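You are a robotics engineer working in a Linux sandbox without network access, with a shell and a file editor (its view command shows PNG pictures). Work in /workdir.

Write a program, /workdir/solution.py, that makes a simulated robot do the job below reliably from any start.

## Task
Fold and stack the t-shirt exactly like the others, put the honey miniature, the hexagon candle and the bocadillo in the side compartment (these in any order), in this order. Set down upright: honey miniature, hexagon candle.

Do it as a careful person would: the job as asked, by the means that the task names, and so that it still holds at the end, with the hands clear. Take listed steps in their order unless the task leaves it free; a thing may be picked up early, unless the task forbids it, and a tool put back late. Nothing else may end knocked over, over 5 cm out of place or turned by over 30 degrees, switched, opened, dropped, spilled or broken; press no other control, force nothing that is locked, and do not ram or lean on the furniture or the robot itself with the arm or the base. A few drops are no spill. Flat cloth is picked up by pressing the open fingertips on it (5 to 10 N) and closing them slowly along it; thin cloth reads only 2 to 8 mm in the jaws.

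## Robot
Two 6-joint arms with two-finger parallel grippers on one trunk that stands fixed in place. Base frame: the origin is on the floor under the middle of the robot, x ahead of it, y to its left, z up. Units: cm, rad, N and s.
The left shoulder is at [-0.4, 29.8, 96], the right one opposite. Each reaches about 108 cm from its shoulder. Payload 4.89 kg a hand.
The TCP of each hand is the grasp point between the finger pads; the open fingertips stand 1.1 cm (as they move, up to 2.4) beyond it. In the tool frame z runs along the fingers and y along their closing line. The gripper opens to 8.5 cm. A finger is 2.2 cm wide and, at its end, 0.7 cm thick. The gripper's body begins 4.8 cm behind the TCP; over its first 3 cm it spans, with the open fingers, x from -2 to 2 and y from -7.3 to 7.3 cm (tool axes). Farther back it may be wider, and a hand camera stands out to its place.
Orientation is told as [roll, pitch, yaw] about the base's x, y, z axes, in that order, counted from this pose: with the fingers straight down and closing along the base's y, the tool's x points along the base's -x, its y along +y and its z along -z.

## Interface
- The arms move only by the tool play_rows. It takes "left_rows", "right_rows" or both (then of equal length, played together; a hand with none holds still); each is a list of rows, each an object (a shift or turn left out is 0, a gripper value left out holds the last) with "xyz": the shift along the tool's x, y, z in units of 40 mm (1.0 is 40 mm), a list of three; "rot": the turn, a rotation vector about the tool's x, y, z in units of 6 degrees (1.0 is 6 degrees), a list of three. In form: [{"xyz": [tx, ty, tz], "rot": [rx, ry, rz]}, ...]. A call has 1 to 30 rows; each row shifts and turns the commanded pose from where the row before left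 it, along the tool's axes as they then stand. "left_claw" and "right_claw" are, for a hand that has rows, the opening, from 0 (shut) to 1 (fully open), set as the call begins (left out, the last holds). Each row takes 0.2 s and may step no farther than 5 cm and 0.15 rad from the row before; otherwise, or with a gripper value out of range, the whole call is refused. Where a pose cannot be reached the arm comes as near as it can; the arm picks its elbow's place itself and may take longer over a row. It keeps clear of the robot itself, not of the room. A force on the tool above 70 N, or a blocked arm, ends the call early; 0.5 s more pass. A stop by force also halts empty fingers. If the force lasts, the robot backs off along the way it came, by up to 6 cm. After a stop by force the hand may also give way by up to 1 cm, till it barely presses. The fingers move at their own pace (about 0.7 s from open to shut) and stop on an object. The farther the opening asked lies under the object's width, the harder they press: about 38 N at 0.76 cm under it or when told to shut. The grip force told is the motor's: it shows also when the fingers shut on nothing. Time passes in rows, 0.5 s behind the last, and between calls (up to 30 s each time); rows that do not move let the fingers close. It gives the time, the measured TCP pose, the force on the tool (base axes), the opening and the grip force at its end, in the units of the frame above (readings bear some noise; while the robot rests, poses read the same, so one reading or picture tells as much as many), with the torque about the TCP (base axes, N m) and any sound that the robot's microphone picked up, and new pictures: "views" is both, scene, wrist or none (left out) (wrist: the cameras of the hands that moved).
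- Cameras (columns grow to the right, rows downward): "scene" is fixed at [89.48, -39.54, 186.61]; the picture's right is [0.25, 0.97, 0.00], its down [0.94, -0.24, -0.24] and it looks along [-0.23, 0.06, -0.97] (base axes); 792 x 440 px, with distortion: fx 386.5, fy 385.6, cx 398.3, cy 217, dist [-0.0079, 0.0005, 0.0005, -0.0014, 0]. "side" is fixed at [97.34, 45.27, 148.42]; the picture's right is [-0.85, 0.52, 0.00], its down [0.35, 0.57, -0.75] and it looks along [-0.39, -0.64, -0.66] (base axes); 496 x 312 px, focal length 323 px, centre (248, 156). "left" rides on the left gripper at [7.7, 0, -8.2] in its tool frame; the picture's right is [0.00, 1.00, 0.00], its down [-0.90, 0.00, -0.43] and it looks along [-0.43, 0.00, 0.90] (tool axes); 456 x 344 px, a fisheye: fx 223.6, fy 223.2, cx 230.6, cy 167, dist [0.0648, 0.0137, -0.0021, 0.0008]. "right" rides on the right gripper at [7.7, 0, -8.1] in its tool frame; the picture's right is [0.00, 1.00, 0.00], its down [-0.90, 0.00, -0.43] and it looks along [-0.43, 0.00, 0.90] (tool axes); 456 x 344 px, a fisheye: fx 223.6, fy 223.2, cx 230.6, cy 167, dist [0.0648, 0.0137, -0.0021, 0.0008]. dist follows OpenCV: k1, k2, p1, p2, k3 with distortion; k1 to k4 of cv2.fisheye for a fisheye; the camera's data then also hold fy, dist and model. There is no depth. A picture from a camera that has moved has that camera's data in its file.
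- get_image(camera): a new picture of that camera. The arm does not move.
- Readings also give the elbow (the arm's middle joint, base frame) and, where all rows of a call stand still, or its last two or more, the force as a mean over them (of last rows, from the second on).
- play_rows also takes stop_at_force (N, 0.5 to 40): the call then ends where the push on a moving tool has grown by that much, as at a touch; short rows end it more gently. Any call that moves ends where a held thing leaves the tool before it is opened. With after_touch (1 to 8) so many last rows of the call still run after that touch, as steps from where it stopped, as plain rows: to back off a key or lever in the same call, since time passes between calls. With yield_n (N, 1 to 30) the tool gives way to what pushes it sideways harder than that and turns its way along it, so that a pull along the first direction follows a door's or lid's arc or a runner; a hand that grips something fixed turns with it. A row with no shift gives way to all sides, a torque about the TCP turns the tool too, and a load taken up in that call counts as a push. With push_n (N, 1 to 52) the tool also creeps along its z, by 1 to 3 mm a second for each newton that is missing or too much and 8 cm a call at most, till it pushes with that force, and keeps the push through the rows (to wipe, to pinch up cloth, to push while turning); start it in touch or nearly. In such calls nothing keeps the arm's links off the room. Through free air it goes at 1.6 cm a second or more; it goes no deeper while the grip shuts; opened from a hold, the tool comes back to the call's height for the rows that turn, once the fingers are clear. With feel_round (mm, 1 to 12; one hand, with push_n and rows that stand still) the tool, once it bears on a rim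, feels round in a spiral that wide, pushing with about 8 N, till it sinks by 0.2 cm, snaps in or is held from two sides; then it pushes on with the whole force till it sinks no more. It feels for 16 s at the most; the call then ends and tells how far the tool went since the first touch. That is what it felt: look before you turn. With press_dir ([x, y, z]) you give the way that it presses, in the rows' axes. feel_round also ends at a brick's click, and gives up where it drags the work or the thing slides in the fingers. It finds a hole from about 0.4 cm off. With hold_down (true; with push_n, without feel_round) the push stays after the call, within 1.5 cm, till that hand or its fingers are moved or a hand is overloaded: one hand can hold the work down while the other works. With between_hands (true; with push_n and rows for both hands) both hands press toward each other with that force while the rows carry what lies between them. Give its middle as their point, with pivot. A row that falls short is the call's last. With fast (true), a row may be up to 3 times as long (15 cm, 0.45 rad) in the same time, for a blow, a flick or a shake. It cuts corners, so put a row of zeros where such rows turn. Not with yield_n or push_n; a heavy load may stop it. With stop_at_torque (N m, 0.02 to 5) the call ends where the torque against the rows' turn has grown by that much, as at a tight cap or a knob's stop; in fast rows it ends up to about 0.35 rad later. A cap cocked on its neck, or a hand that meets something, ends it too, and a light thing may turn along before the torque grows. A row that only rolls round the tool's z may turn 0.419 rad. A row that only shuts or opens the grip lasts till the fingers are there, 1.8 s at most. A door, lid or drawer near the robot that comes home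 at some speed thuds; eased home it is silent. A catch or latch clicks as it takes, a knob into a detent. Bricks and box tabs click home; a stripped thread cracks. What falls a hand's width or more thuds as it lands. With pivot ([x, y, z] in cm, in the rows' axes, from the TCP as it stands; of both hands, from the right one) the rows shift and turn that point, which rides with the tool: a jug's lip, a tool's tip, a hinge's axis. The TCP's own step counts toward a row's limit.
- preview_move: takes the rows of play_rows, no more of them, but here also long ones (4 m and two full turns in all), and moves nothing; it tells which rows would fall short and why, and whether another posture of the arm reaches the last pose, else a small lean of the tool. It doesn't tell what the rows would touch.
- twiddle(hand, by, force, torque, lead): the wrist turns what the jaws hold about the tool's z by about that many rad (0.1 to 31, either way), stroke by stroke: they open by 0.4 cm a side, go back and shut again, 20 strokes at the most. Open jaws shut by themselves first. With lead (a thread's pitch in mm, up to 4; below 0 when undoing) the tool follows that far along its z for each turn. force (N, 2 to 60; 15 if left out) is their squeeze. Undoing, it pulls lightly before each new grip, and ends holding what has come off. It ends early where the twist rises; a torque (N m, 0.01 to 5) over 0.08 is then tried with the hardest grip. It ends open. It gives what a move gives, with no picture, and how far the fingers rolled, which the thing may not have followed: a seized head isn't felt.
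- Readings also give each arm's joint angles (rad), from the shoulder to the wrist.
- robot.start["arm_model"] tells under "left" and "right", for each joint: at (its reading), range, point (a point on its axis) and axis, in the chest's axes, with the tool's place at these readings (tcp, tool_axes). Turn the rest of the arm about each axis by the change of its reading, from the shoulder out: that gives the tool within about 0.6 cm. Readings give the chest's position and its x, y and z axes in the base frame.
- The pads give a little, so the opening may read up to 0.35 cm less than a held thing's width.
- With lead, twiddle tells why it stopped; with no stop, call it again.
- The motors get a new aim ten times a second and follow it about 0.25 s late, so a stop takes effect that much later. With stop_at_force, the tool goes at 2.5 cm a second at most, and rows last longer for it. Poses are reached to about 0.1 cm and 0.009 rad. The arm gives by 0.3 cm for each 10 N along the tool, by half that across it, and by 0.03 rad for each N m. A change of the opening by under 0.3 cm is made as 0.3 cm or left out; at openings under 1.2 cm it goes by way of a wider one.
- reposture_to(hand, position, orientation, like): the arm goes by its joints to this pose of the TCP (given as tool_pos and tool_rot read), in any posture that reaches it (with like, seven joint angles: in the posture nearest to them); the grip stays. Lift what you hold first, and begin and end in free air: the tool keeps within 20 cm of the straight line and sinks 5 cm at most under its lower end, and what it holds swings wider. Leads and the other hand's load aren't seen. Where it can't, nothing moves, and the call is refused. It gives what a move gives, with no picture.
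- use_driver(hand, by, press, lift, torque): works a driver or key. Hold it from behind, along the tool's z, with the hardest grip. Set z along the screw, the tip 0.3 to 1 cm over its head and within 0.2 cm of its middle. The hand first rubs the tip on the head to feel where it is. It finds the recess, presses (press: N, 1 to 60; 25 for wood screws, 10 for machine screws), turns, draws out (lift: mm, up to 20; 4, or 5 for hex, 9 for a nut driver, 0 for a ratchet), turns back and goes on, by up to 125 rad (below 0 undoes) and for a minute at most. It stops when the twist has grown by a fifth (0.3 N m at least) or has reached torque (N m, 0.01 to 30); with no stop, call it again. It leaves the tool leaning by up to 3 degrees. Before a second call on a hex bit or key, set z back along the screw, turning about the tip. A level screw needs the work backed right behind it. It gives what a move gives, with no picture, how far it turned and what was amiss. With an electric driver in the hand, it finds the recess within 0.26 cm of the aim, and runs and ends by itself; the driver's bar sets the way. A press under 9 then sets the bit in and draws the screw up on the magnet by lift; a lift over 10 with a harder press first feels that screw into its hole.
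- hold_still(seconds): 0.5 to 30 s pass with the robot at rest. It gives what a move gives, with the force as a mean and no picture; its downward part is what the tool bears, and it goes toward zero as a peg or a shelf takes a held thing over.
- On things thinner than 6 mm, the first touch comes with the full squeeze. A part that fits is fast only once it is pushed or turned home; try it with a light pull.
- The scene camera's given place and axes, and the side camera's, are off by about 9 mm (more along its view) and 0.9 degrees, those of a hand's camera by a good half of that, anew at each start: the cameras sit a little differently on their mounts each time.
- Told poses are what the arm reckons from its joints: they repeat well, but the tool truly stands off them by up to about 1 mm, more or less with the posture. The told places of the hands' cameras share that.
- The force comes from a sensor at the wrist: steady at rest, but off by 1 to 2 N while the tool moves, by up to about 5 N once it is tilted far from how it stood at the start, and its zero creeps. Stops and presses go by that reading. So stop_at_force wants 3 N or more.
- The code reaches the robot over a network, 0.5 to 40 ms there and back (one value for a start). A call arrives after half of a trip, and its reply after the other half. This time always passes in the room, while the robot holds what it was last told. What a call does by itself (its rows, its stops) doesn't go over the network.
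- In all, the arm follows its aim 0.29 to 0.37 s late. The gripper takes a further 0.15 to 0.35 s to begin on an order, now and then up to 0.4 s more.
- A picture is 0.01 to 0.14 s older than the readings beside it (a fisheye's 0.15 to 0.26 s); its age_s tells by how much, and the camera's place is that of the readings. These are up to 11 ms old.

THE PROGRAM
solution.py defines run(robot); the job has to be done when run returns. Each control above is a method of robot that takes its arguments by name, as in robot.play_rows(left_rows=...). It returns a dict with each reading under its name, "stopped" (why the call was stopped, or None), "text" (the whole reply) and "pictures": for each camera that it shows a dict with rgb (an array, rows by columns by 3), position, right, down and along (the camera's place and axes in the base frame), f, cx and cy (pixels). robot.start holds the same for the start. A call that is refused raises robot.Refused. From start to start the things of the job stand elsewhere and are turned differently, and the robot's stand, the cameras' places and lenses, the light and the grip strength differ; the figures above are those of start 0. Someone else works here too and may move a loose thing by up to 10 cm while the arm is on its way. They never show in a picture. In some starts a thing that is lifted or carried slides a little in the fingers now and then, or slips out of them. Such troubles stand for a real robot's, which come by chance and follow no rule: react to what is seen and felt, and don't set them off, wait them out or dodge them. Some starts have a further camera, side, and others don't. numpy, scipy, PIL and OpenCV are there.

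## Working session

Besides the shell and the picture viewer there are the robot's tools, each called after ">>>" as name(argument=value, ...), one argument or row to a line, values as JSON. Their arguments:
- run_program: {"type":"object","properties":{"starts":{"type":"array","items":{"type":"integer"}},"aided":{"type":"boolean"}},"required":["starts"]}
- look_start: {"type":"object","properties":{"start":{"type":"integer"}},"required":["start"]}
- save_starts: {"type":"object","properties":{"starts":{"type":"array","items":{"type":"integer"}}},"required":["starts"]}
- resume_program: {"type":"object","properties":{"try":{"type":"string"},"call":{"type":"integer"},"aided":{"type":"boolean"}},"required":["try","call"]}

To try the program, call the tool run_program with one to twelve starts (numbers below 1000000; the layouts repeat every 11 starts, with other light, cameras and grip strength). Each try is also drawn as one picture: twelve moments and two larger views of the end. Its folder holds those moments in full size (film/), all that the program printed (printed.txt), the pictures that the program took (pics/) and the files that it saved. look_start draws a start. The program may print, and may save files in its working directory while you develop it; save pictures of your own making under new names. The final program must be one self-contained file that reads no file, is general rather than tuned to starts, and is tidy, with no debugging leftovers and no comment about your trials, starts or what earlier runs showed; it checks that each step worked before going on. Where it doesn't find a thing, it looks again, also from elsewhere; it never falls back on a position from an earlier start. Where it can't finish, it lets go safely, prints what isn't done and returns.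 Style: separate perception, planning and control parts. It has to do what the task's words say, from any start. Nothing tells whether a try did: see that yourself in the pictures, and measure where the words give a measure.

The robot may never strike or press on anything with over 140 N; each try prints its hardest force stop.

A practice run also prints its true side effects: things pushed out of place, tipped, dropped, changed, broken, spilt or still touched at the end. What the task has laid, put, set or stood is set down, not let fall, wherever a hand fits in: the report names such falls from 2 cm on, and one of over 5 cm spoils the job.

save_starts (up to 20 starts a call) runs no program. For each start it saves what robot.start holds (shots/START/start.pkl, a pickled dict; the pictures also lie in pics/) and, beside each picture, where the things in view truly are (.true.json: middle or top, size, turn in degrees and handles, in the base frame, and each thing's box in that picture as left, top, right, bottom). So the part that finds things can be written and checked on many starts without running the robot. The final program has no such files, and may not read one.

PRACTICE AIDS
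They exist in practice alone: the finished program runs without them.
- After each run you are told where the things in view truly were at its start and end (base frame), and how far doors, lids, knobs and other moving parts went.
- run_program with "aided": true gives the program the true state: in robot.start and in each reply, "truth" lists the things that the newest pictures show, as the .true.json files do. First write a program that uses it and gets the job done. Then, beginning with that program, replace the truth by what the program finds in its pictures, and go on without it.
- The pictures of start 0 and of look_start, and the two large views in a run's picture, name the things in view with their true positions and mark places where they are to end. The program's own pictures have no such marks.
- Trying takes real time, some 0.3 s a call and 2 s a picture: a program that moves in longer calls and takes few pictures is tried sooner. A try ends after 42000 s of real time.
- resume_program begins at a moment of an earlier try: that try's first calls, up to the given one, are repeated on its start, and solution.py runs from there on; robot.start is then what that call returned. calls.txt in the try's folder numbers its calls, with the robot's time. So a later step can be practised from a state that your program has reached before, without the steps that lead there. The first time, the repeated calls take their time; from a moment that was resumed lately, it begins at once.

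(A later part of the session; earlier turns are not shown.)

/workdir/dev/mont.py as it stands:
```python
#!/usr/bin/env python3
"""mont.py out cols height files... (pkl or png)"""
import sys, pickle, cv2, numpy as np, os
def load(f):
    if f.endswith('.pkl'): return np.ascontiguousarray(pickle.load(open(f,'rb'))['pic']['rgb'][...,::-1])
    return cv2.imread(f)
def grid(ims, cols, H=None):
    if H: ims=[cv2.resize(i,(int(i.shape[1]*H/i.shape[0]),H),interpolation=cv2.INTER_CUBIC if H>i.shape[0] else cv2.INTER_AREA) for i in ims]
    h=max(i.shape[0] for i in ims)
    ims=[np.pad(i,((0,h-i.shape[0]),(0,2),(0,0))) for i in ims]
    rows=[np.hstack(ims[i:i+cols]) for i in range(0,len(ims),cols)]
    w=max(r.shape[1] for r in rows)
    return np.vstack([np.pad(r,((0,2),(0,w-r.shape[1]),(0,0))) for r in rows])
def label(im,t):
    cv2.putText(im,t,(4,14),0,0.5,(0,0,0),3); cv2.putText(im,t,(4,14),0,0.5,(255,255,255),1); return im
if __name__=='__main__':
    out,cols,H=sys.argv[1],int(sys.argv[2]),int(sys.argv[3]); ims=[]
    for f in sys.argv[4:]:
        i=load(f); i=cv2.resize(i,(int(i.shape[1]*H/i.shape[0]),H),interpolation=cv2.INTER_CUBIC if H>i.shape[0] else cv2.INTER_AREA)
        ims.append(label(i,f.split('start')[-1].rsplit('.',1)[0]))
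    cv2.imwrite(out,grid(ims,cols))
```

```bash
cd /workdir/dev; cat src/10_head.py; cat src/80_scene.py
```

```text
"""Fold a t-shirt onto its pile in a gift hamper, then put three gifts into the hamper's side compartment.

The shirt is hung from a sleeve, stretched along its diagonal and dragged out flat, which lays the
shoulders bare. Held by the shoulders it is laid double on the pile, then lifted along one side line
and laid down again so that both sides fold under. The gifts follow one by one.

Parts: geometry, perception, planning, control, and the job itself. Units: cm, rad, N.
A pose is [x, y, z, yaw, lean_x, lean_y] of the shut fingertips; the lean is the way they point.
"""
from collections import namedtuple
from itertools import product

import cv2
import numpy as np
from scipy import ndimage
from scipy.optimize import least_squares
from scipy.spatial.transform import Rotation

HANDS = ("left", "right")
OTHER = {"left": "right", "right": "left"}
SIDE = {"left": 1, "right": -1}
ARM_BASE = {"left": np.array([6.0, 42.0, 96.0]), "right": np.array([6.0, -42.0, 96.0])}
FINGERS_DOWN = np.diag([-1.0, 1.0, -1.0])
TIP = 2.45                                  # shut fingertips beyond the TCP
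OPEN = 8.5
CAMERA_MOUNT = np.array([7.7, 0.0, -8.15])  # in the tool frame
UP = np.array([0.0, 0.0, 1.0, 0.0, 0.0, 0.0])

TABLE_Z = 74.5
RIM_Z = TABLE_Z + 3.6
HAMPER_FLOOR_Z = TABLE_Z + 0.6
BOARD_Z = TABLE_Z + 0.8
HAMPER_SIZE = (36.0, 28.0)
DIVIDER_X = 7.9                             # from the hamper's middle toward the side compartment
COMPARTMENT_X = 12.7
PILE_HALF = (9.45, 11.3)
LOGO_DEPTH = 0.5                            # a folded shirt's top sags this far below its edges
LOGO_AT = np.array([-0.2, -0.85])           # the chest print, from the middle of a folded shirt
NECK_Y = 44.0                               # shirt frame: the hem lies at y = 0
CHEST_Y = 32.0
CLEAR_RIM = 0.04                            # contrast of a hamper's rim that is really there
GOOD_COLLAR = 0.45                          # mean misfit of a shoulder line that lies flat
NEAT = (2.0, 2.2, 2.4, 1.3)                 # what a folded shirt may be off by: edges, size, logo, parts sticking out
SHOULDER_X = 14.5
SHOULDER_JAWS = 3.4
SHOULDER_BITE = 2.2                         # how far in from the shoulder line the inner finger comes down
DIAGONAL = {"right": np.array([-22.6, 34.1]), "left": np.array([15.4, 3.1])}    # a sleeve's tip and the far hem corner
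HANG_SKEW = 0.588                           # how far askew the shirt hangs from its diagonal
CATCH_Z = 105.5                             # where the hanging shirt's lowest point is seen and caught best
LAY_RUN = 29.0                              # how far the hands travel as they lay it out
LAY_DRIFT = (0.5, -3.2, 0.0)                # the shift and turn by which they drag it along
FIRM_CLOTH = 0.13                           # jaw openings: a firm pinch of cloth, and more than cloth can be
THICKEST_CLOTH = 1.6


def regular_polygon(radius, corners):
    angles = np.arange(corners) * 2 * np.pi / corners
    return radius * np.c_[np.cos(angles), np.sin(angles)]


# A gift's outline is that of its top; the jaws close along its y, where it is `width` wide.
# Its sign tells yellow (+1) from red (-1); its favour makes up for edges that show poorly in a picture.
GiftKind = namedtuple("GiftKind", "name sign outline symmetry width height favour")
GIFT_KINDS = (
    GiftKind("honey miniature", 1, regular_polygon(1.95, 36), 0.0, 4.2, 5.7, 0.0),
    GiftKind("hexagon candle", 1, regular_polygon(2.08, 6), np.pi / 3, 3.6, 5.0, 0.08),
    GiftKind("bocadillo", -1, np.array([(-2.5, -1.7), (2.5, -1.7), (2.5, 1.7), (-2.5, 1.7)]), np.pi, 3.4, 2.6, 0.12),
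)
FALLEN = GiftKind("fallen gift", 1, np.array([(-2.6, -2.1), (2.6, -2.1), (2.6, 2.1), (-2.6, 2.1)]), np.pi, 3.6, 2.5, 0.17)
FALLEN_JAWS = 6.0
Gift = namedtuple("Gift", "kind place angle score")
Spot = namedtuple("Spot", "sign place")
Footprint = namedtuple("Footprint", "middle outline")
Grip = namedtuple("Grip", "place inward on_sleeve hand", defaults=(False, "right"))     # how to take up the loose shirt

# Longest shift and turn in a row, and over how many rows corners are rounded off.
Pace = namedtuple("Pace", "step turn smooth")
BRISK = Pace(11, 0.35, 2)
PLAIN = Pace(4.8, 0.14, 1)
SWAYLESS = Pace(7, 0.25, 5.5)
LOWERING = Pace(3.3, 0.14, 1.7)
LAYING = Pace(2.6, 0.2, 1.5)
CARRYING = Pace(4, 0.3, 2)
SLIDING = Pace(1.6, 0.04, 4)
FEELING = Pace(0.3, 0.14, 1)


class Setback(Exception):
    """A step did not work out; the job may take another run at it."""


# ======================================================================================
# The job
# ======================================================================================

class Scene:
    """What the robot knows of the table, and the looks by which it learns it."""

    OVERLOOKS = ((44, 42, 0.2), (55, 20, -0.3), (35, 70, -0.4))
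    # height, turn, back, side and lean of the views that calibrate a hand's camera
    CALIBRATION = ((95, -0.6, 30, 0, 0.7), (98, -2.7, 8, 0, 0), (112, -1.5, 14, 10, 0), (92, 0, 6, 10, 0),
                   (100, 1.5, 10, -8, 0), (112, 2.7, 14, 0, 0), (95, 0.6, 30, 0, 0.7), (112, 0, 16, 0, 0))

    def __init__(self, robot, arms):
        self.robot, self.arms = robot, arms
        self.errors = {}
        self.table = self.hamper = self.hamper_home = self.pile_z = self.pile_in_hamper = None
        self.gifts = []
        self.board = []             # places on the board that the gifts stand on

    @property
    def pile(self):
        return self.hamper.moved(*self.pile_in_hamper)

    @property
    def gift_places(self):
        return [spot.place for spot in self.gifts]

    def camera(self, name):
        return Camera(self.robot.get_image(camera=name)["pictures"][name], self.errors.get(name))

    def look(self, hand, xy, z, turn=0.0, back=0.0, side=0.0, lean=0.0):
        """A picture of a place from above. The other hand, if it is empty and near, makes room."""
        way, other = {hand: camera_pose(hand, xy, z, turn, back, side, lean)}, OTHER[hand]
        if distance(self.arms.aim[other], xy) < 44 and not self.arms.holds_cloth(other):
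            aside = xy[:2] + 45 * unit(ARM_BASE[other][:2] + (30, SIDE[other] * 20) - xy[:2])
            way[other] = pose(aside, 106, radial(other, xy), 0.3)
        self.arms.travel(way, rest=3)
        return self.camera(hand)

    def park(self, *hands):
        self.arms.travel({hand: pose((35, SIDE[hand] * 62), 112, 0) for hand in hands})

    def overlooks(self):
        """Pictures of the whole table from one vantage after another."""
        cameras = []
        for x, y, inward in self.OVERLOOKS:
            self.arms.travel({hand: pose((x, SIDE[hand] * y), 128, -SIDE[hand] * inward) for hand in HANDS}, rest=3)
            cameras += [self.camera(name) for name in self.robot.start["pictures"]]
            yield cameras

    def survey(self):
        """Find the pile, the hamper, the table and the gifts, and calibrate the hands' cameras on the way."""
        for cameras in self.overlooks():
            rough = spot_pile(cameras)
            close = rough is not None and self._measure_pile(rough)
            self.table = find_table(cameras + close, rough) if close else None
            if self.table is not None:
                self.hamper_home = self.hamper
                self.gifts = spot_gifts(close, self.table, self.pile)
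                self.find_gifts(self.nearest_hand(self.gift_places or [rough]), len(GIFT_KINDS))
                self.board = self.gift_places
                return True
        raise Setback("no pile of folded shirts in sight")

    def _measure_pile(self, rough):
        """Look at the pile's logo from all round with either hand; gives the pictures, or none if it is no pile."""
        logo, spread, cameras = np.r_[rough, TABLE_Z + 4.2], (5, 5, 0.25), []
        for hand in sorted(HANDS, key=lambda hand: radius(hand, rough)):
            self.park(OTHER[hand])
            pictures = [self.look(hand, logo, *view).picture for view in self.CALIBRATION]
            fit = calibrate(pictures, logo, spread)
            if fit is not None:
                (self.errors[hand], logo), spread = fit, 0.1
                cameras = [Camera(picture, fit[0]) for picture in pictures] + cameras
        if not cameras:
            return []
        pile, misfit = fit_pile(cameras[-1], logo)
        self.hamper, _ = fit_hamper(cameras[-1], [pile.moved(4.7), pile.moved(-4.7, 0, np.pi)])
        self.pile_in_hamper = self.hamper.move_to(pile)
        self.pile_z = logo[2] + LOGO_DEPTH
        return cameras if misfit < 1 else []

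    @staticmethod
    def nearest_hand(places):
        return min(HANDS, key=lambda hand: radius(hand, places).max())

    def follow_hamper(self, camera):
        """Take the hamper's place from a picture that plainly shows it elsewhere."""
        _, believed = fit_hamper(camera, [self.hamper], 0.5, 0.02)
        hamper, contrast = fit_hamper(camera, [self.hamper], 11, 0.4)
        if contrast > max(CLEAR_RIM, 1.25 * believed):
            self.hamper = hamper

    def follow_pile(self, camera):
        """Take the pile's place in the hamper from a picture that plainly shows its top; it creeps as the hamper slides."""
        logo = logo_point(camera, self.pile(LOGO_AT), self.pile_z - LOGO_DEPTH)
        if logo is not None:
            pile, misfit = fit_pile(camera, logo)
            if misfit < 0.7 and abs(wrap(pile.angle - self.pile.angle)) < 0.3:
                self.pile_in_hamper = self.hamper.move_to(pile)

    def find_hamper(self, hand, *guesses):
        """Look for the hamper at one likely place after another, and last where it was; gives the picture that shows it."""
        for guess, (back, side) in product(guesses + (self.hamper,), ((16, 0), (6, 8))):
            camera = self.look(hand, guess.origin, 112, 0, back, side)
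            hamper, contrast = fit_hamper(camera, [guess], 11, 0.5)
            if contrast > CLEAR_RIM:
                self.hamper = hamper
                return camera
        raise Setback("the hamper is not in sight")

    def ground(self, place):
        """The height on which a gift at this place stands."""
        if outside(self.hamper(HAMPER_BOX), place) < 0:
            return HAMPER_FLOOR_Z
        return BOARD_Z if any(distance(place, spot) < 2.5 for spot in self.board) else TABLE_Z

    def find_gifts(self, hand, count, packed=()):
        """Look for so many loose gifts: where they were last seen, then all round the hamper."""
        areas = [np.mean(self.gift_places, 0)] if self.gifts else []
        areas += list(self.hamper([(0, 26), (24, 14), (-24, 14), (26, -14), (-26, -14), (0, -26)]))
        cameras = []
        for area in areas:
            if outside(self.table, area) < 5 and radius(hand, area) < 105:
                cameras += [self.look(hand, area, 106, 0, back, side) for back, side in ((11, 0), (3, -8), (3, 8))]
                self.gifts = [spot for spot in spot_gifts(cameras, self.table, self.pile)
                              if all(distance(spot.place, place) > 3 for place in packed)]
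                if len(self.gifts) >= count:
                    break

    def find_shirt(self):
        """The footprint of the loose shirt, seen from the near side and from above its far end."""
        for cameras in self.overlooks():
            rough = spot_loose_cloth(cameras, self.table, self.pile)
            if rough is not None:
                hand = "right" if radius("right", rough) < 110 else self.nearest_hand([rough])
                views = [self.look(hand, rough, 108, 0, 16), self.look(hand, rough, 100, -2.75, 9.5)]
                footprint = cloth_footprint(views, rough, self.pile)
                if footprint is not None:
                    return footprint
        raise Setback("no loose shirt in sight")


class HamperMover:
    """Slides the hamper by its end wall to where both hands can work in it, and back home."""

    HAND = "left"
    WALL = (HAMPER_SIZE[0] / 2 - 0.4, 3.5)      # between two of the gifts' places

    def __init__(self, arms, scene):
        self.arms, self.scene = arms, scene

    def is_at(self, goal, tolerance):
        hamper = self.scene.hamper
        return distance(hamper.origin, goal.origin) < tolerance and abs(wrap(hamper.angle - goal.angle)) < tolerance / 20

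    def bring(self, goal, tolerance):
        scene = self.scene
        for _ in range(4):
            if self.is_at(goal, tolerance):
                return
            passed = self._slide(hamper_route(scene.hamper, goal, scene.board + scene.gift_places))
            scene.follow_pile(scene.find_hamper(self.HAND, *passed[::-5]))
        if not self.is_at(goal, tolerance):
            raise Setback("the hamper would not slide")

    def bring_home(self):
        self.bring(self.scene.hamper_home, 3.5)
        return True

    def _slide(self, route):
        """Gives the route if the wall was taken hold of, else nothing."""
        hand, arms = self.HAND, self.arms
        yaw = natural_yaw(hand, route[0](self.WALL), route[0].angle, np.pi)
        for lean in np.arange(0, 0.61, 0.05):
            poses = [pose(frame(self.WALL), RIM_Z - 1.8, yaw + frame.angle - route[0].angle, lean) for frame in route]
            if all(arm_state(hand, p)[0] > 1.5 for p in poses):
                break
        if not arms.holds_cloth(OTHER[hand]):
            self.scene.park(OTHER[hand])
        arms.travel({hand: poses[0] + UP * 14})
        arms.move(hand, poses[0] + UP * 9, jaws=2.8, rest=3)
        arms.move(hand, poses[0] + UP * 3)
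        if not arms.touch_down(hand, 3, 6):
            arms.set_jaws([hand], 0)
        held = 0.3 < arms.width(hand) < 2
        if held:
            arms.attempt(*({hand: p} for p in poses[1:]), pace=SLIDING)
        arms.let_go([hand], 2.4, 0, 12)
        return route if held else []
```

View /workdir/dev/v/a.png

```text
The path /workdir/dev/v/a.png does not exist. Please provide a valid path.
```

```bash
cd /workdir/dev; cat src/85_shirt.py; cat src/50_shirt_eyes.py
```

```text
class ShirtFolder:
    """From a heap to a folded shirt on the pile. After a setback it begins again from what it then holds or sees.

    The shirt lies down face up if the right hand has its right sleeve and the left hand its left hem corner.
    """

    ROUNDS = 10
    MIDDLE_X = -6.7         # pile frame: where the middle of the doubled shirt is laid,
    HEM_Y = 8.2             # and its hem
    SIDE_LINE = 10.0        # from the shirt's middle to the line along which it is lifted again
    LINE_Y = {"right": 4.0, "left": -8.3}

    def __init__(self, arms, scene, mover):
        self.arms, self.scene, self.mover = arms, scene, mover
        self.sites = LaySites(scene.table, scene.gift_places, LAY_DRIFT)
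        self.next_grip = None       # where to take the shirt up again, if that is known
        self.keeper = "right"       # the hand that keeps hold, should both hold it after a setback
        self.true_ends = set()      # the hands that hold an end of the diagonal
        self.short_spans = self.bad_lays = 0    # either may be chance; every second one is met with a fresh grip
        self.untouched = True
        self.on_pile = False

    def fold(self):
        """True once the shirt lies neatly on the pile."""
        scene = self.scene
        for _ in range(self.ROUNDS):
            try:
                place = working_place(scene.hamper, scene.table, scene.gift_places, self.sites)
                holder = self.take_up()
                if holder != self.mover.HAND:
                    self.mover.bring(place, 2.5)
                self.take_diagonal(holder)
                shirt = self.check_lay(self.lay_out())
                self.lay_double(*self.take_shoulders(shirt))
                self.fold_sides()
                self.check_fold()
                return True
            except Setback as setback:
                print("Setback with the shirt:", setback)
                if self.arms.catch_clinging(HANDS):
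                    self.true_ends = set()
        return False

    def take_up(self):
        """Let the shirt hang from one hand, and tell which."""
        arms = self.arms
        holders = [hand for hand in (self.keeper, OTHER[self.keeper]) if arms.holds_cloth(hand)] or [self._pinch_loose_shirt()]
        holder, free = holders[0], OTHER[holders[0]]
        self.next_grip, self.on_pile = None, False
        self.true_ends &= {holder}
        if free in holders and arms.span() > 36:
            self._change_hands(holder)
            return holder
        top = hang_pose(holder, 49.5 if self.untouched and self.true_ends else 45)
        self.untouched = False
        if arms.width(free) < 2:
            arms.let_go([free], 4, 8, 4)
        arms.travel({free: side_view(free, top, 0, 40) + UP * 6})
        start, reach = arms.aim[holder], radius(holder, arms.aim[holder])
        above = np.r_[start[:2] - max(0, reach - 88) * heading(radial(holder, start)), 133, start[3:]]
        lift = [start + UP * 12, above] if start[2] < 120 else []
        arms.carry(*({holder: p} for p in lift + [top - UP * 8, top]), pace=SWAYLESS)
        return holder

    def _grips(self):
        """Places at which to try and take up the loose shirt, the best first."""
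        if self.next_grip is not None:
            yield self.next_grip
        for choose in [sleeve_grip] * 2 * self.untouched + [protruding_grip, middle_grip]:
            yield choose(self.scene.find_shirt())

    def _pinch_loose_shirt(self):
        """Pinch the shirt wherever it lies, and tell with which hand."""
        arms = self.arms
        for grip in self._grips():
            hand, p = loose_pinch(grip, self.scene.hamper)
            if p is None:
                continue
            try:
                if not grip.on_sleeve:
                    arms.travel({hand: p + UP * 18})
                    arms.move(hand, p + UP * 10, jaws=4)
                    arms.touch_down(hand, 10, 4)
                    p = arms.aim[hand]
                arms.pinch({hand: p}, 4, 3, {hand: grip.inward * (0.7 if grip.on_sleeve else 1.5)})
            except Setback as setback:
                print("Setback with the shirt:", setback)
                continue
            self.true_ends = {hand} if grip.on_sleeve else set()
            return hand
        self.next_grip = None
        raise Setback("it could not be taken up")

    def take_diagonal(self, holder):
        """The lowest point of a shirt that hangs from a sleeve is the far hem corner, and the other way round."""
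        length = self._catch_lowest(OTHER[holder])
        if holder not in self.true_ends or length < 43:
            self._change_hands(OTHER[holder])
            self._catch_lowest(holder)
        self.true_ends = set(HANDS)

    def _catch_lowest(self, hand):
        """Take the lowest point of the hanging shirt; gives how far it hung down."""
        arms, holder = self.arms, OTHER[hand]
        bite, turns = 1.4, [0.55, 0.15, -0.25, -0.65]
        for _ in range(5):
            top, cameras = arms.aim[holder], []
            for turn in turns:
                arms.move(hand, side_view(hand, top, turn, 20), pace=BRISK, jaws=OPEN, rest=2)
                cameras.append(self.scene.camera(hand))
            turns.reverse()
            cloth = hanging_cloth(cameras, top)
            if cloth is None:       # held by its middle it hangs short, above the view
                arms.carry({holder: hang_pose(holder, 33)}, pace=LOWERING)
                continue
            tip = lowest_point(cloth, top)
            if not -7 < tip[2] - CATCH_Z < 4.5:
                arms.carry({holder: hang_pose(holder, top[2] - tip[2])}, pace=LOWERING)
                continue
            p = catch_pose(hand, cloth, tip, bite)
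            back = -shift(heading(p[3]))
            arms.move(hand, p + 9 * back - 4.5 * UP, p - 4 * UP, p, pace=Pace(5, 0.3, 2))
            arms.set_jaws([hand], 0)
            if arms.width(hand) >= FIRM_CLOTH:
                self.keeper = hand
                return top[2] - tip[2]
            arms.set_jaws([hand], OPEN)
            arms.move(hand, p - 4 * UP, p + 14 * back - 4 * UP)
            bite += 0.5
        self.put_down()
        raise Setback("the lowest corner was not caught")

    def _change_hands(self, keeper):
        """Of two hands that hold the shirt, one rises with it; the other sinks, lets go and draws well clear."""
        arms, top, across = self.arms, hang_pose(keeper, 45), np.array([0.0, 1.0])
        span, steep = min(arms.span(), 45), SIDE[keeper] * 0.9
        slope = np.arcsin((arms.aim["left"][2] - arms.aim["right"][2]) / arms.span())
        middle = top[:3] - SIDE[keeper] * span / 2 * np.r_[across * np.cos(steep), np.sin(steep)]
        ways = swing(arms.aim, middle, across, span, np.linspace(slope, steep, 5)[1:], [1.2] * 4)
        ways[-1][keeper] = top
        arms.carry(*ways, pace=SWAYLESS)
        arms.let_go([OTHER[keeper]], OPEN, 15, 0)
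        arms.move(OTHER[keeper], side_view(OTHER[keeper], top, 0.2, 34) - UP * 5, rest=6)

    def lay_out(self):
        """Stretch the diagonal and drag the shirt flat, collar first; gives the frame of the site."""
        arms, scene = self.arms, self.scene
        site, _ = self.sites.beside(scene.hamper)
        ends = {hand: site(DIAGONAL[hand]) for hand in HANDS}
        track = Frame((ends["left"] + ends["right"]) / 2, site.angle - HANG_SKEW)
        high = np.sign(arms.aim["left"][2] - arms.aim["right"][2])
        arms.carry(*swing(arms.aim, np.r_[track((0, LAY_RUN)), 111], track.x, 45, (0.87 * high, 0.35 * high, 0.087),
                          (1.04, 0.97, 0.9)), pace=SWAYLESS)
        arms.stretch(9, 1.5, 1.3)
        if arms.span() < 47:
            self.short_spans += 1
            if self.short_spans % 2 == 0:
                self.put_down()
            raise Setback("the hands do not hold the ends of its diagonal")
        half = arms.span() / 2 - 0.4

        def way(run, height, lean):
            poses = {}
            for hand in HANDS:
                lowest = 6.5 if outside(scene.hamper(HAMPER_BOX), ends[hand]) < 7 else 3
                place = track((SIDE[hand] * half, run + track.local(ends[hand])[1] * (height < 8)))
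                poses[hand] = cloth_hold(hand, np.r_[place, TABLE_Z + max(height + SIDE[hand] * 2.15, lowest)], lean)
            return poses

        arms.carry(way(LAY_RUN, 27, 0.75), way(LAY_RUN - 7, 19, 0.7), way(4, 8.1, 0.6), way(0, 3, 0.55), pace=LOWERING)
        arms.let_go(["right"], 4, 5, 6)
        return site

    def check_lay(self, site):
        """The shirt's frame, if it lies face up with its shoulders fit for a pinch. If only they are amiss, the hem stays held."""
        arms, scene, cameras = self.arms, self.scene, []
        for back, side in ((16, 0), (12, -8)):
            cameras.append(scene.look("right", site((0, 36)), 112, 0, back, side))
            scene.follow_hamper(cameras[-1])
            shirt, misfit, face_up = fit_collar(cameras[-1], site.moved(*LAY_DRIFT), scene.pile)
            flat = misfit < GOOD_COLLAR
            if flat and face_up:
                break
        self.bad_lays = 0 if flat else self.bad_lays + 1
        if not flat and (face_up or self.bad_lays % 2):
            raise Setback("its shoulders do not lie flat")
        if face_up and shoulder_pinches(shirt, scene.hamper) is None:
            self.sites = LaySites(scene.table, scene.gift_places, site.move_to(shirt))
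            raise Setback("its shoulders cannot be pinched where they lie")
        self.true_ends = set()
        arms.let_go(["left"], 4, 5, 6)
        if arms.catch_clinging(["left"]):
            raise Setback("its hem clings to the hand")
        if not flat:
            footprint = cloth_footprint(cameras, site((0, 30)), scene.pile)
            self.next_grip = footprint and flap_grip(footprint, heading(site.angle - HANG_SKEW), scene.hamper)
            raise Setback("it lies the wrong way round")
        x = -SHOULDER_X if face_up else SHOULDER_X
        self.next_grip = Grip(shirt((x, top_edge(x) - 1.5)), -shirt.y)
        if not face_up:
            raise Setback("it lies face down")
        return shirt

    def take_shoulders(self, shirt):
        """Pinch both shoulders and lift; gives where each hand holds the shirt, and its yaw against the shirt's."""
        arms, pinches = self.arms, shoulder_pinches(shirt, self.scene.hamper)
        arms.pinch({hand: p for hand, (_, p) in pinches.items()}, SHOULDER_JAWS, 4,
                   dict.fromkeys(HANDS, -0.3 * shirt.y), dict.fromkeys(HANDS, 0.19))
        self.next_grip, self.keeper = None, "right"
        arms.carry(*({hand: arms.aim[hand] + shift(-10 * shirt.y, z) for hand in HANDS} for z in (24, 42)), pace=SWAYLESS)
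        return ({hand: np.array([SIDE[hand] * x, top_edge(x) - 0.55 * SHOULDER_BITE]) for hand, (x, _) in pinches.items()},
                {hand: wrap(p[3] - azimuth(-SIDE[hand] * shirt.x)) for hand, (_, p) in pinches.items()})

    def lay_double(self, holds, twists):
        """Lay the lower half on the pile, hem first, and bring the shoulders back over it, so the chest is on top."""
        arms, pile, top = self.arms, self.scene.pile, self.scene.pile_z
        middle, length = (holds["left"] + holds["right"]) / 2
        half = holds["left"][0] - middle + 0.5

        def way(y, z, lean=0.0):
            poses = {}
            for hand in HANDS:
                longer, inward = holds[hand][1] - length, -SIDE[hand] * pile.x
                place = pile((self.MIDDLE_X + middle + SIDE[hand] * half, y + longer * (z < 6)))
                poses[hand] = np.r_[place, top + z + longer * (z >= 6),
                                    natural_yaw(hand, place, azimuth(inward) + 0.7 * twists[hand]),
                                    inward * (0.25 + max(0, z - 15) / 100) - pile.y * lean]
            return poses

        arms.carry(way(self.HEM_Y - 2.5, length + 8), way(self.HEM_Y + 5, length + 4.5), pace=SWAYLESS)
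        arms.stretch(2, 1.0, 0.9)
        half = arms.span() / 2 - 0.2
        crease = (self.HEM_Y - 30.3) / 2
        upright, end = length - (self.HEM_Y - crease) - 0.8, 11.3 - (NECK_Y - length)
        arms.carry(way(self.HEM_Y + 5, length + 0.5), way(self.HEM_Y - 17, length - 9.2), way(crease - 1.2, upright), pace=LOWERING)
        arms.go(way(crease + 0.5 * upright, 0.68 * upright, 0.45), way(end - 2, 4, 0.9), way(end, 1.6, 0.9), pace=LAYING)
        arms.let_go(HANDS, 2.5, 3.4, 10)
        self.next_grip = Grip(pile((self.MIDDLE_X - SHOULDER_X, 3)), -pile.y)

    def fold_sides(self):
        """Lift the doubled shirt along one side line, then lay it from the far sleeve on, so both sides fold under."""
        arms, scene, width = self.arms, self.scene, 5.5
        for back, side in ((16, 0), (6, 8)):
            camera = scene.look("right", scene.pile((self.MIDDLE_X, 0)), 112, 0, back, side)
            scene.follow_hamper(camera)
            logo = logo_point(camera, scene.pile((self.MIDDLE_X, 0)), scene.pile_z + 0.6)
            if logo is not None:
                break
        else:
            raise Setback("the chest print does not show on the doubled shirt")
        pile, top = scene.pile, scene.pile_z
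        middle = pile.local(logo) - LOGO_AT
        if abs(middle[0] - self.MIDDLE_X) > 2.5 or abs(middle[1] - 0.3) > 1.5:
            raise Setback("its halves do not lie on one another")
        pinches = {hand: pinch_pose(hand, pile(middle + (self.SIDE_LINE, self.LINE_Y[hand])), top + 0.2,
                                    pile.angle + np.pi * (hand == "right"), width, 0.4, 0.3) for hand in HANDS}
        if any(p is None for p in pinches.values()):
            raise Setback("the side line is out of reach")
        arms.pinch(pinches, width, 7, {hand: 0.7 * SIDE[hand] * pile.y for hand in HANDS}, {"right": 0.38, "left": 0.26}, 0.5)
        self.next_grip, self.keeper = None, "left"
        ys = {hand: pile.local(arms.aim[hand])[1] - middle[1] + 0.7 for hand in HANDS}

        def way(x, z, lean=0.0):
            askew = min(z / 20, 1) * 0.8        # the sleeve's weight swings the hanging cloth toward the hem
            return {hand: np.r_[pile((x, ys[hand] + askew)), top + z, p[3], p[4:] * (1 - lean / 2) - pile.x * lean]
                    for hand, p in pinches.items()}

        hanging, across = 35.65 - width / 2, 21.25 - width / 2
        arms.carry(way(middle[0] + self.SIDE_LINE - 3, 12), way(6, hanging + 1.5), way(9, hanging + 1.5), pace=Pace(4.5, 0.14, 4))
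        slack = arms.span()
        arms.stretch(2.4, 0.8, 1.0)
        ys = {hand: y - SIDE[hand] * (arms.span() - slack - 0.3) / 2 for hand, y in ys.items()}
        end = self.SIDE_LINE - 0.97 * width / 2 - 0.3
        arms.carry(way(9, hanging - 1), way(-PILE_HALF[0] - 3, across, 0.2), pace=LOWERING)
        arms.go(way(0.48 * across - PILE_HALF[0], 0.7 * across, 0.6), way(end - 2, 4.6, 1.0), way(end, 2.0, 1.0), pace=LAYING)
        arms.let_go(HANDS, 2.2, 4.5, 10)
        self.next_grip, self.on_pile = Grip(pile((-5, 11.2)), -pile.y), True
        self._pat()

    def _pat(self):
        """Press the creases down at the four corners."""
        pile = self.scene.pile
        for x in (7.3, -7.0):
            pats = {hand: pinch_pose(hand, pile((x, y)), self.scene.pile_z + 0.7, pile.angle + np.pi * (hand == "right"), 0, 0.4, 0.3)
                    for hand, y in (("right", 6.0), ("left", -8.5))}
            pats = {hand: p for hand, p in pats.items() if p is not None}
            if pats:
                above = {hand: p + UP * 7 for hand, p in pats.items()}
                self.arms.go(above, pace=BRISK, jaws=3)
                self.arms.attempt(pats, pace=LOWERING)
                self.arms.go(above)

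    def check_fold(self):
        scene = self.scene
        for side in (0, 6):
            cameras = [scene.look("right", scene.pile.origin, 104, turn, 11, side) for turn in (0, -2.75)]
            if (judge_fold(cameras, scene.pile, scene.pile_z) < NEAT).all():
                return
        raise Setback("the fold is not neat")

    def put_down(self):
        """Lower whatever cloth the hands still hold onto the free part of the table."""
        arms = self.arms
        holders = [hand for hand in HANDS if arms.holds_cloth(hand)]
        if holders:
            holder, site = holders[-1], self.sites.beside(self.scene.hamper)[0]
            if len(holders) > 1:
                arms.let_go(holders[:1], 4, 8, 4)
                self.scene.park(holders[0])
            place = site((-4 * SIDE[OTHER[holder]], 30))
            arms.attempt({holder: arms.aim[holder] + UP * max(0, 130 - arms.aim[holder][2])},
                         *({holder: pose(place, z, radial(holder, place), 0.6)} for z in (130, TABLE_Z + 6)), pace=SWAYLESS)
            arms.let_go([holder], 4, 0, 15)


def spot_loose_cloth(cameras, table, pile):
    """Rough place of the shirt wherever it lies on the table beside the pile, or None."""
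    votes = 0
    for camera in cameras:
        view = PlanView(camera, BASE_FRAME, ROOM_BOX, TABLE_Z + 3, 1.0)
        offset = np.linalg.norm(view.grid - camera.position[:2], axis=-1)
        steepness = np.cos(np.arctan2(offset, camera.position[2] - TABLE_Z))
        votes = votes + view.opened(view.yellowness > CLOTH_YELLOW, 3) * steepness ** 3
    free = (outside(table, view.grid) < 8) & (outside(pile(PILE_BOX), view.grid) > 5)
    votes = view.blur(votes * free, 5)
    return view.grid.reshape(-1, 2)[votes.argmax()] if votes.max() > 0.15 else None


def covered(cameras, frame, extent, z):
    """Where all pictures agree that cloth covers the level z: a view of that level, and the mask."""
    cloth, seen = True, False
    for camera in cameras:
        view = PlanView(camera, frame, (-extent, extent, -extent, extent), z, 0.25)
        hidden = ndimage.binary_dilation(~view.seen, view.disc(1.5)) | (view.warmth < 0.25)
        plain = cloth_mask(view)
        cloth = cloth & (plain | hidden | (view.brightness > GLARE))
        seen = seen | plain
    return view, cloth & seen


def cloth_footprint(cameras, near, pile):
    """Outline of the loose cloth on the table near a place, or None."""
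    view, cloth = covered(cameras, Frame(near, np.pi / 2), 42, TABLE_Z + 0.4)
    places = view.frame(view.grid)
    blobs = view.blobs(view.opened(cloth & (outside(pile(PILE_BOX), places) > 2), 0.6), 60)
    if not blobs:
        return None
    blob = min(blobs, key=lambda b: np.linalg.norm(view.grid[b], axis=1).min())
    return Footprint(places[blob].mean(0), places[blob & ~ndimage.binary_erosion(blob)])


def hanging_cloth(cameras, grip):
    """Points of the shirt that hangs from a grip: what looks like cloth from every side."""
    cell = 0.4
    across, heights = np.arange(-16, 16, cell), np.arange(-10, 30, cell)
    points = np.r_[grip[:2], CATCH_Z] + np.stack(np.meshgrid(across, across, heights, indexing="ij"), -1)
    solid = np.ones(points.shape[:3], bool)
    for camera in cameras:
        red, green, blue = np.moveaxis(camera.colours(), -1, 0)
        level = camera.rgb[..., :2].min(-1)
        cloth = (2 * green - red - blue > 0.25) & ((green - red < 0.03) | (level > 140)) | (level > 190)    # lit cloth washes out
        cloth = ndimage.binary_closing(ndimage.binary_opening(cloth, np.ones((3, 3))), np.ones((3, 3)))
        pixels = camera.project(points[solid])
        solid[solid] = ndimage.map_coordinates(cloth.astype(np.uint8), pixels.T[::-1], order=0) > 0
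    labels, count = ndimage.label(solid, np.ones((3, 3, 3)))
    if count == 0:
        return None
    cloth = points[labels == np.bincount(labels[solid]).argmax()]
    return cloth if len(cloth) * cell ** 3 > 8 else None


def lowest_point(cloth, grip):
    """The lowest tip of hanging cloth. From a sleeve's very end the other sleeve hangs as low as the hem, but nearer."""
    if grip[2] - cloth[:, 2].min() > 46:
        cloth = cloth[np.linalg.norm((cloth - cloth[(cloth[:, 2] - 0.2 * cloth[:, 0]).argmin()])[:, :2], axis=1) < 5]
    bottom = cloth[cloth[:, 2] < cloth[:, 2].min() + 0.9]
    lowest = bottom[bottom[:, 2] < bottom[:, 2].min() + 0.1]
    seed = lowest[np.linalg.norm(lowest - np.median(lowest, 0), axis=1).argmin()]
    return np.r_[bottom[np.linalg.norm(bottom - seed, axis=1) < 2.5, :2].mean(0), seed[2]]


def fit_collar(camera, expected, pile):
    """Frame of a shirt laid out near the expected one, by its shoulder line; its misfit; and whether it lies face up."""
    view = PlanView(camera, expected.moved(y=42), (-36, 36, -36, 24), TABLE_Z + 0.3, 0.2)
    cloth = view.opened(cloth_mask(view), 0.4)
    gap = view.signed_distance(cloth)
    xs = np.r_[np.arange(-17, 17.1, 1.0), np.arange(-7, 7.1, 1.0)]
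    edge = np.c_[xs, top_edge(xs) - 42]
    body = np.array([(x, y) for x in (-12, -6, 0, 6, 12) for y in (-5, -11)] + [(0, -17)])

    def cost(placements):
        return (np.minimum(np.abs(view.sample(gap, placed(edge, placements))), 1.5).mean(1)
                + np.clip(view.sample(gap, placed(body, placements)) + 1, 0, 3).mean(1))

    best, misfit = best_placement(cost, (0, 0, 0), (12, 12, 0.64), (0.8, 0.8, 0.08))
    shirt, places = view.frame.moved(*best).moved(y=-42), view.frame(view.grid)
    chest = (shirt if misfit < GOOD_COLLAR else expected)((0, CHEST_Y))
    near = (np.linalg.norm(places - chest, axis=-1) < 11) & (outside(pile(PILE_BOX), places) > 0)
    logo = find_logo(view, cloth & near)
    return shirt, misfit, logo is not None and distance(view.frame(logo), chest) < 7


def judge_fold(cameras, pile, top):
    """How far the folded shirt differs from the pile in edges, size and the logo's place; and how far a part sticks out."""
    view, cloth = covered(cameras, pile, 24, top + 1)
    blobs = view.blobs(view.opened(cloth, 0.5), 200)
    logos = [logo for logo in (logo_point(camera, pile(LOGO_AT), top + 2.5) for camera in cameras) if logo is not None]
    if not blobs or not logos:
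        return np.full(4, np.inf)
    points = view.grid[blobs[0]]
    low, high = np.percentile(points, (4, 96), axis=0)
    bulk = (high - low) / 2 / 0.92
    return np.array([(np.abs(points) - PILE_HALF).max(), np.abs(np.ptp(points, axis=0) - 2 * np.array(PILE_HALF)).max(),
                     distance(np.mean(logos, 0), pile(LOGO_AT)), (np.abs(points - (low + high) / 2) - bulk).max()])
```

```bash
cd /workdir/dev; cat data.py | head -60; cat off.py; ls /workdir /workdir/v | head -40
```

```text
import glob, pickle, os, re, cv2, numpy as np
from mont import grid, label
np.set_printoptions(precision=2, suppress=True, linewidth=200)
S13=(44,45,134,47,48,49,50,51,52,53,54,145)
def load(run,s,tag):
    return [pickle.load(open(f,'rb')) for f in sorted(glob.glob(f'/workdir/runs/{run}_start{s}/[0-9]*.pkl')) if re.fullmatch(tag,re.sub(r'^\d+','',os.path.basename(f)[:-4]))]
def truth(ds,name):
    for d in ds:
        for t in d.get('truth') or []:
            if t['name']==name and not (name.startswith('folded') and t['centre'][2]<77): return t
def show(f,lo,hi): return cv2.applyColorMap(np.clip((f.T[::-1]-lo)/(hi-lo)*255,0,255).astype(np.uint8),cv2.COLORMAP_TURBO)
def rgbplan(cam,frame,box,z,cell):
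    g=np.stack(np.meshgrid(np.arange(box[0],box[1],cell),np.arange(box[2],box[3],cell),indexing='ij'),-1)
    uv=cam.project(np.dstack([frame(g),np.full(g.shape[:2],z)])).astype(np.float32)
    im=np.ascontiguousarray(cv2.remap(cam.rgb,uv[...,0],uv[...,1],cv2.INTER_CUBIC).transpose(1,0,2)[::-1,:,::-1])
    px=lambda p: np.round(np.stack([(frame.local(p)[...,0]-box[0])/cell, g.shape[1]-1-(frame.local(p)[...,1]-box[2])/cell],-1)).astype(np.int32)
    return im,px
def save(ims,cols,name='a'): cv2.imwrite(f'/workdir/v/{name}.png',grid(ims,cols))
"""offline view of a self-contained run from its pics folder"""
from data import *
from main import *
import json
from PIL import Image
class Run:
    def __init__(s, run, start):
        s.dir=f'/workdir/runs/{run}_start{start}'; s.names=sorted(os.path.basename(f)[:-4] for f in glob.glob(s.dir+'/pics/*.png')); s.err={}
        cache=s.dir+'/off.pkl'
        if os.path.exists(cache): s.err,s.logo,s.pile,s.hamper=pickle.load(open(cache,'rb')); return
        rough=spot_pile([s.cam(n) for n in s.names if 0<int(n[:3])<6]); logo,spread=np.r_[rough,TABLE_Z+4.2],(5,5,.25)
        rest=[n for n in s.names if int(n[:3])>=6]
        for k in (0,8):
            hand=rest[k][4:]; s.err[hand],logo=calibrate([s.pic(n) for n in rest[k:k+8]],logo,spread); spread=.1
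        s.logo=logo; c=s.cam(rest[7]); s.pile,_=fit_pile(c,logo); s.hamper,_=fit_hamper(c,[s.pile.moved(4.7),s.pile.moved(-4.7,0,np.pi)])
        pickle.dump((s.err,s.logo,s.pile,s.hamper),open(cache,'wb'))
    def name(s,n): return n if isinstance(n,str) else next(m for m in s.names if int(m[:3])==n)
    def pic(s,n):
        n=s.name(n); p=json.load(open(f'{s.dir}/pics/{n}.json')); p['rgb']=np.array(Image.open(f'{s.dir}/pics/{n}.png').convert('RGB')); return p
    def cam(s,n): n=s.name(n); return Camera(s.pic(n),s.err.get(n[4:]))
    def img(s,n,w=320):
        im=s.pic(n)['rgb'][...,::-1]; return label(cv2.resize(im,(w,int(w*344/456)),interpolation=cv2.INTER_AREA),s.name(n))
/workdir:
dev
pics
runs
shots
solution.py
start0
v

/workdir/v:
a.png
b.png
m0.png
m1.png
```

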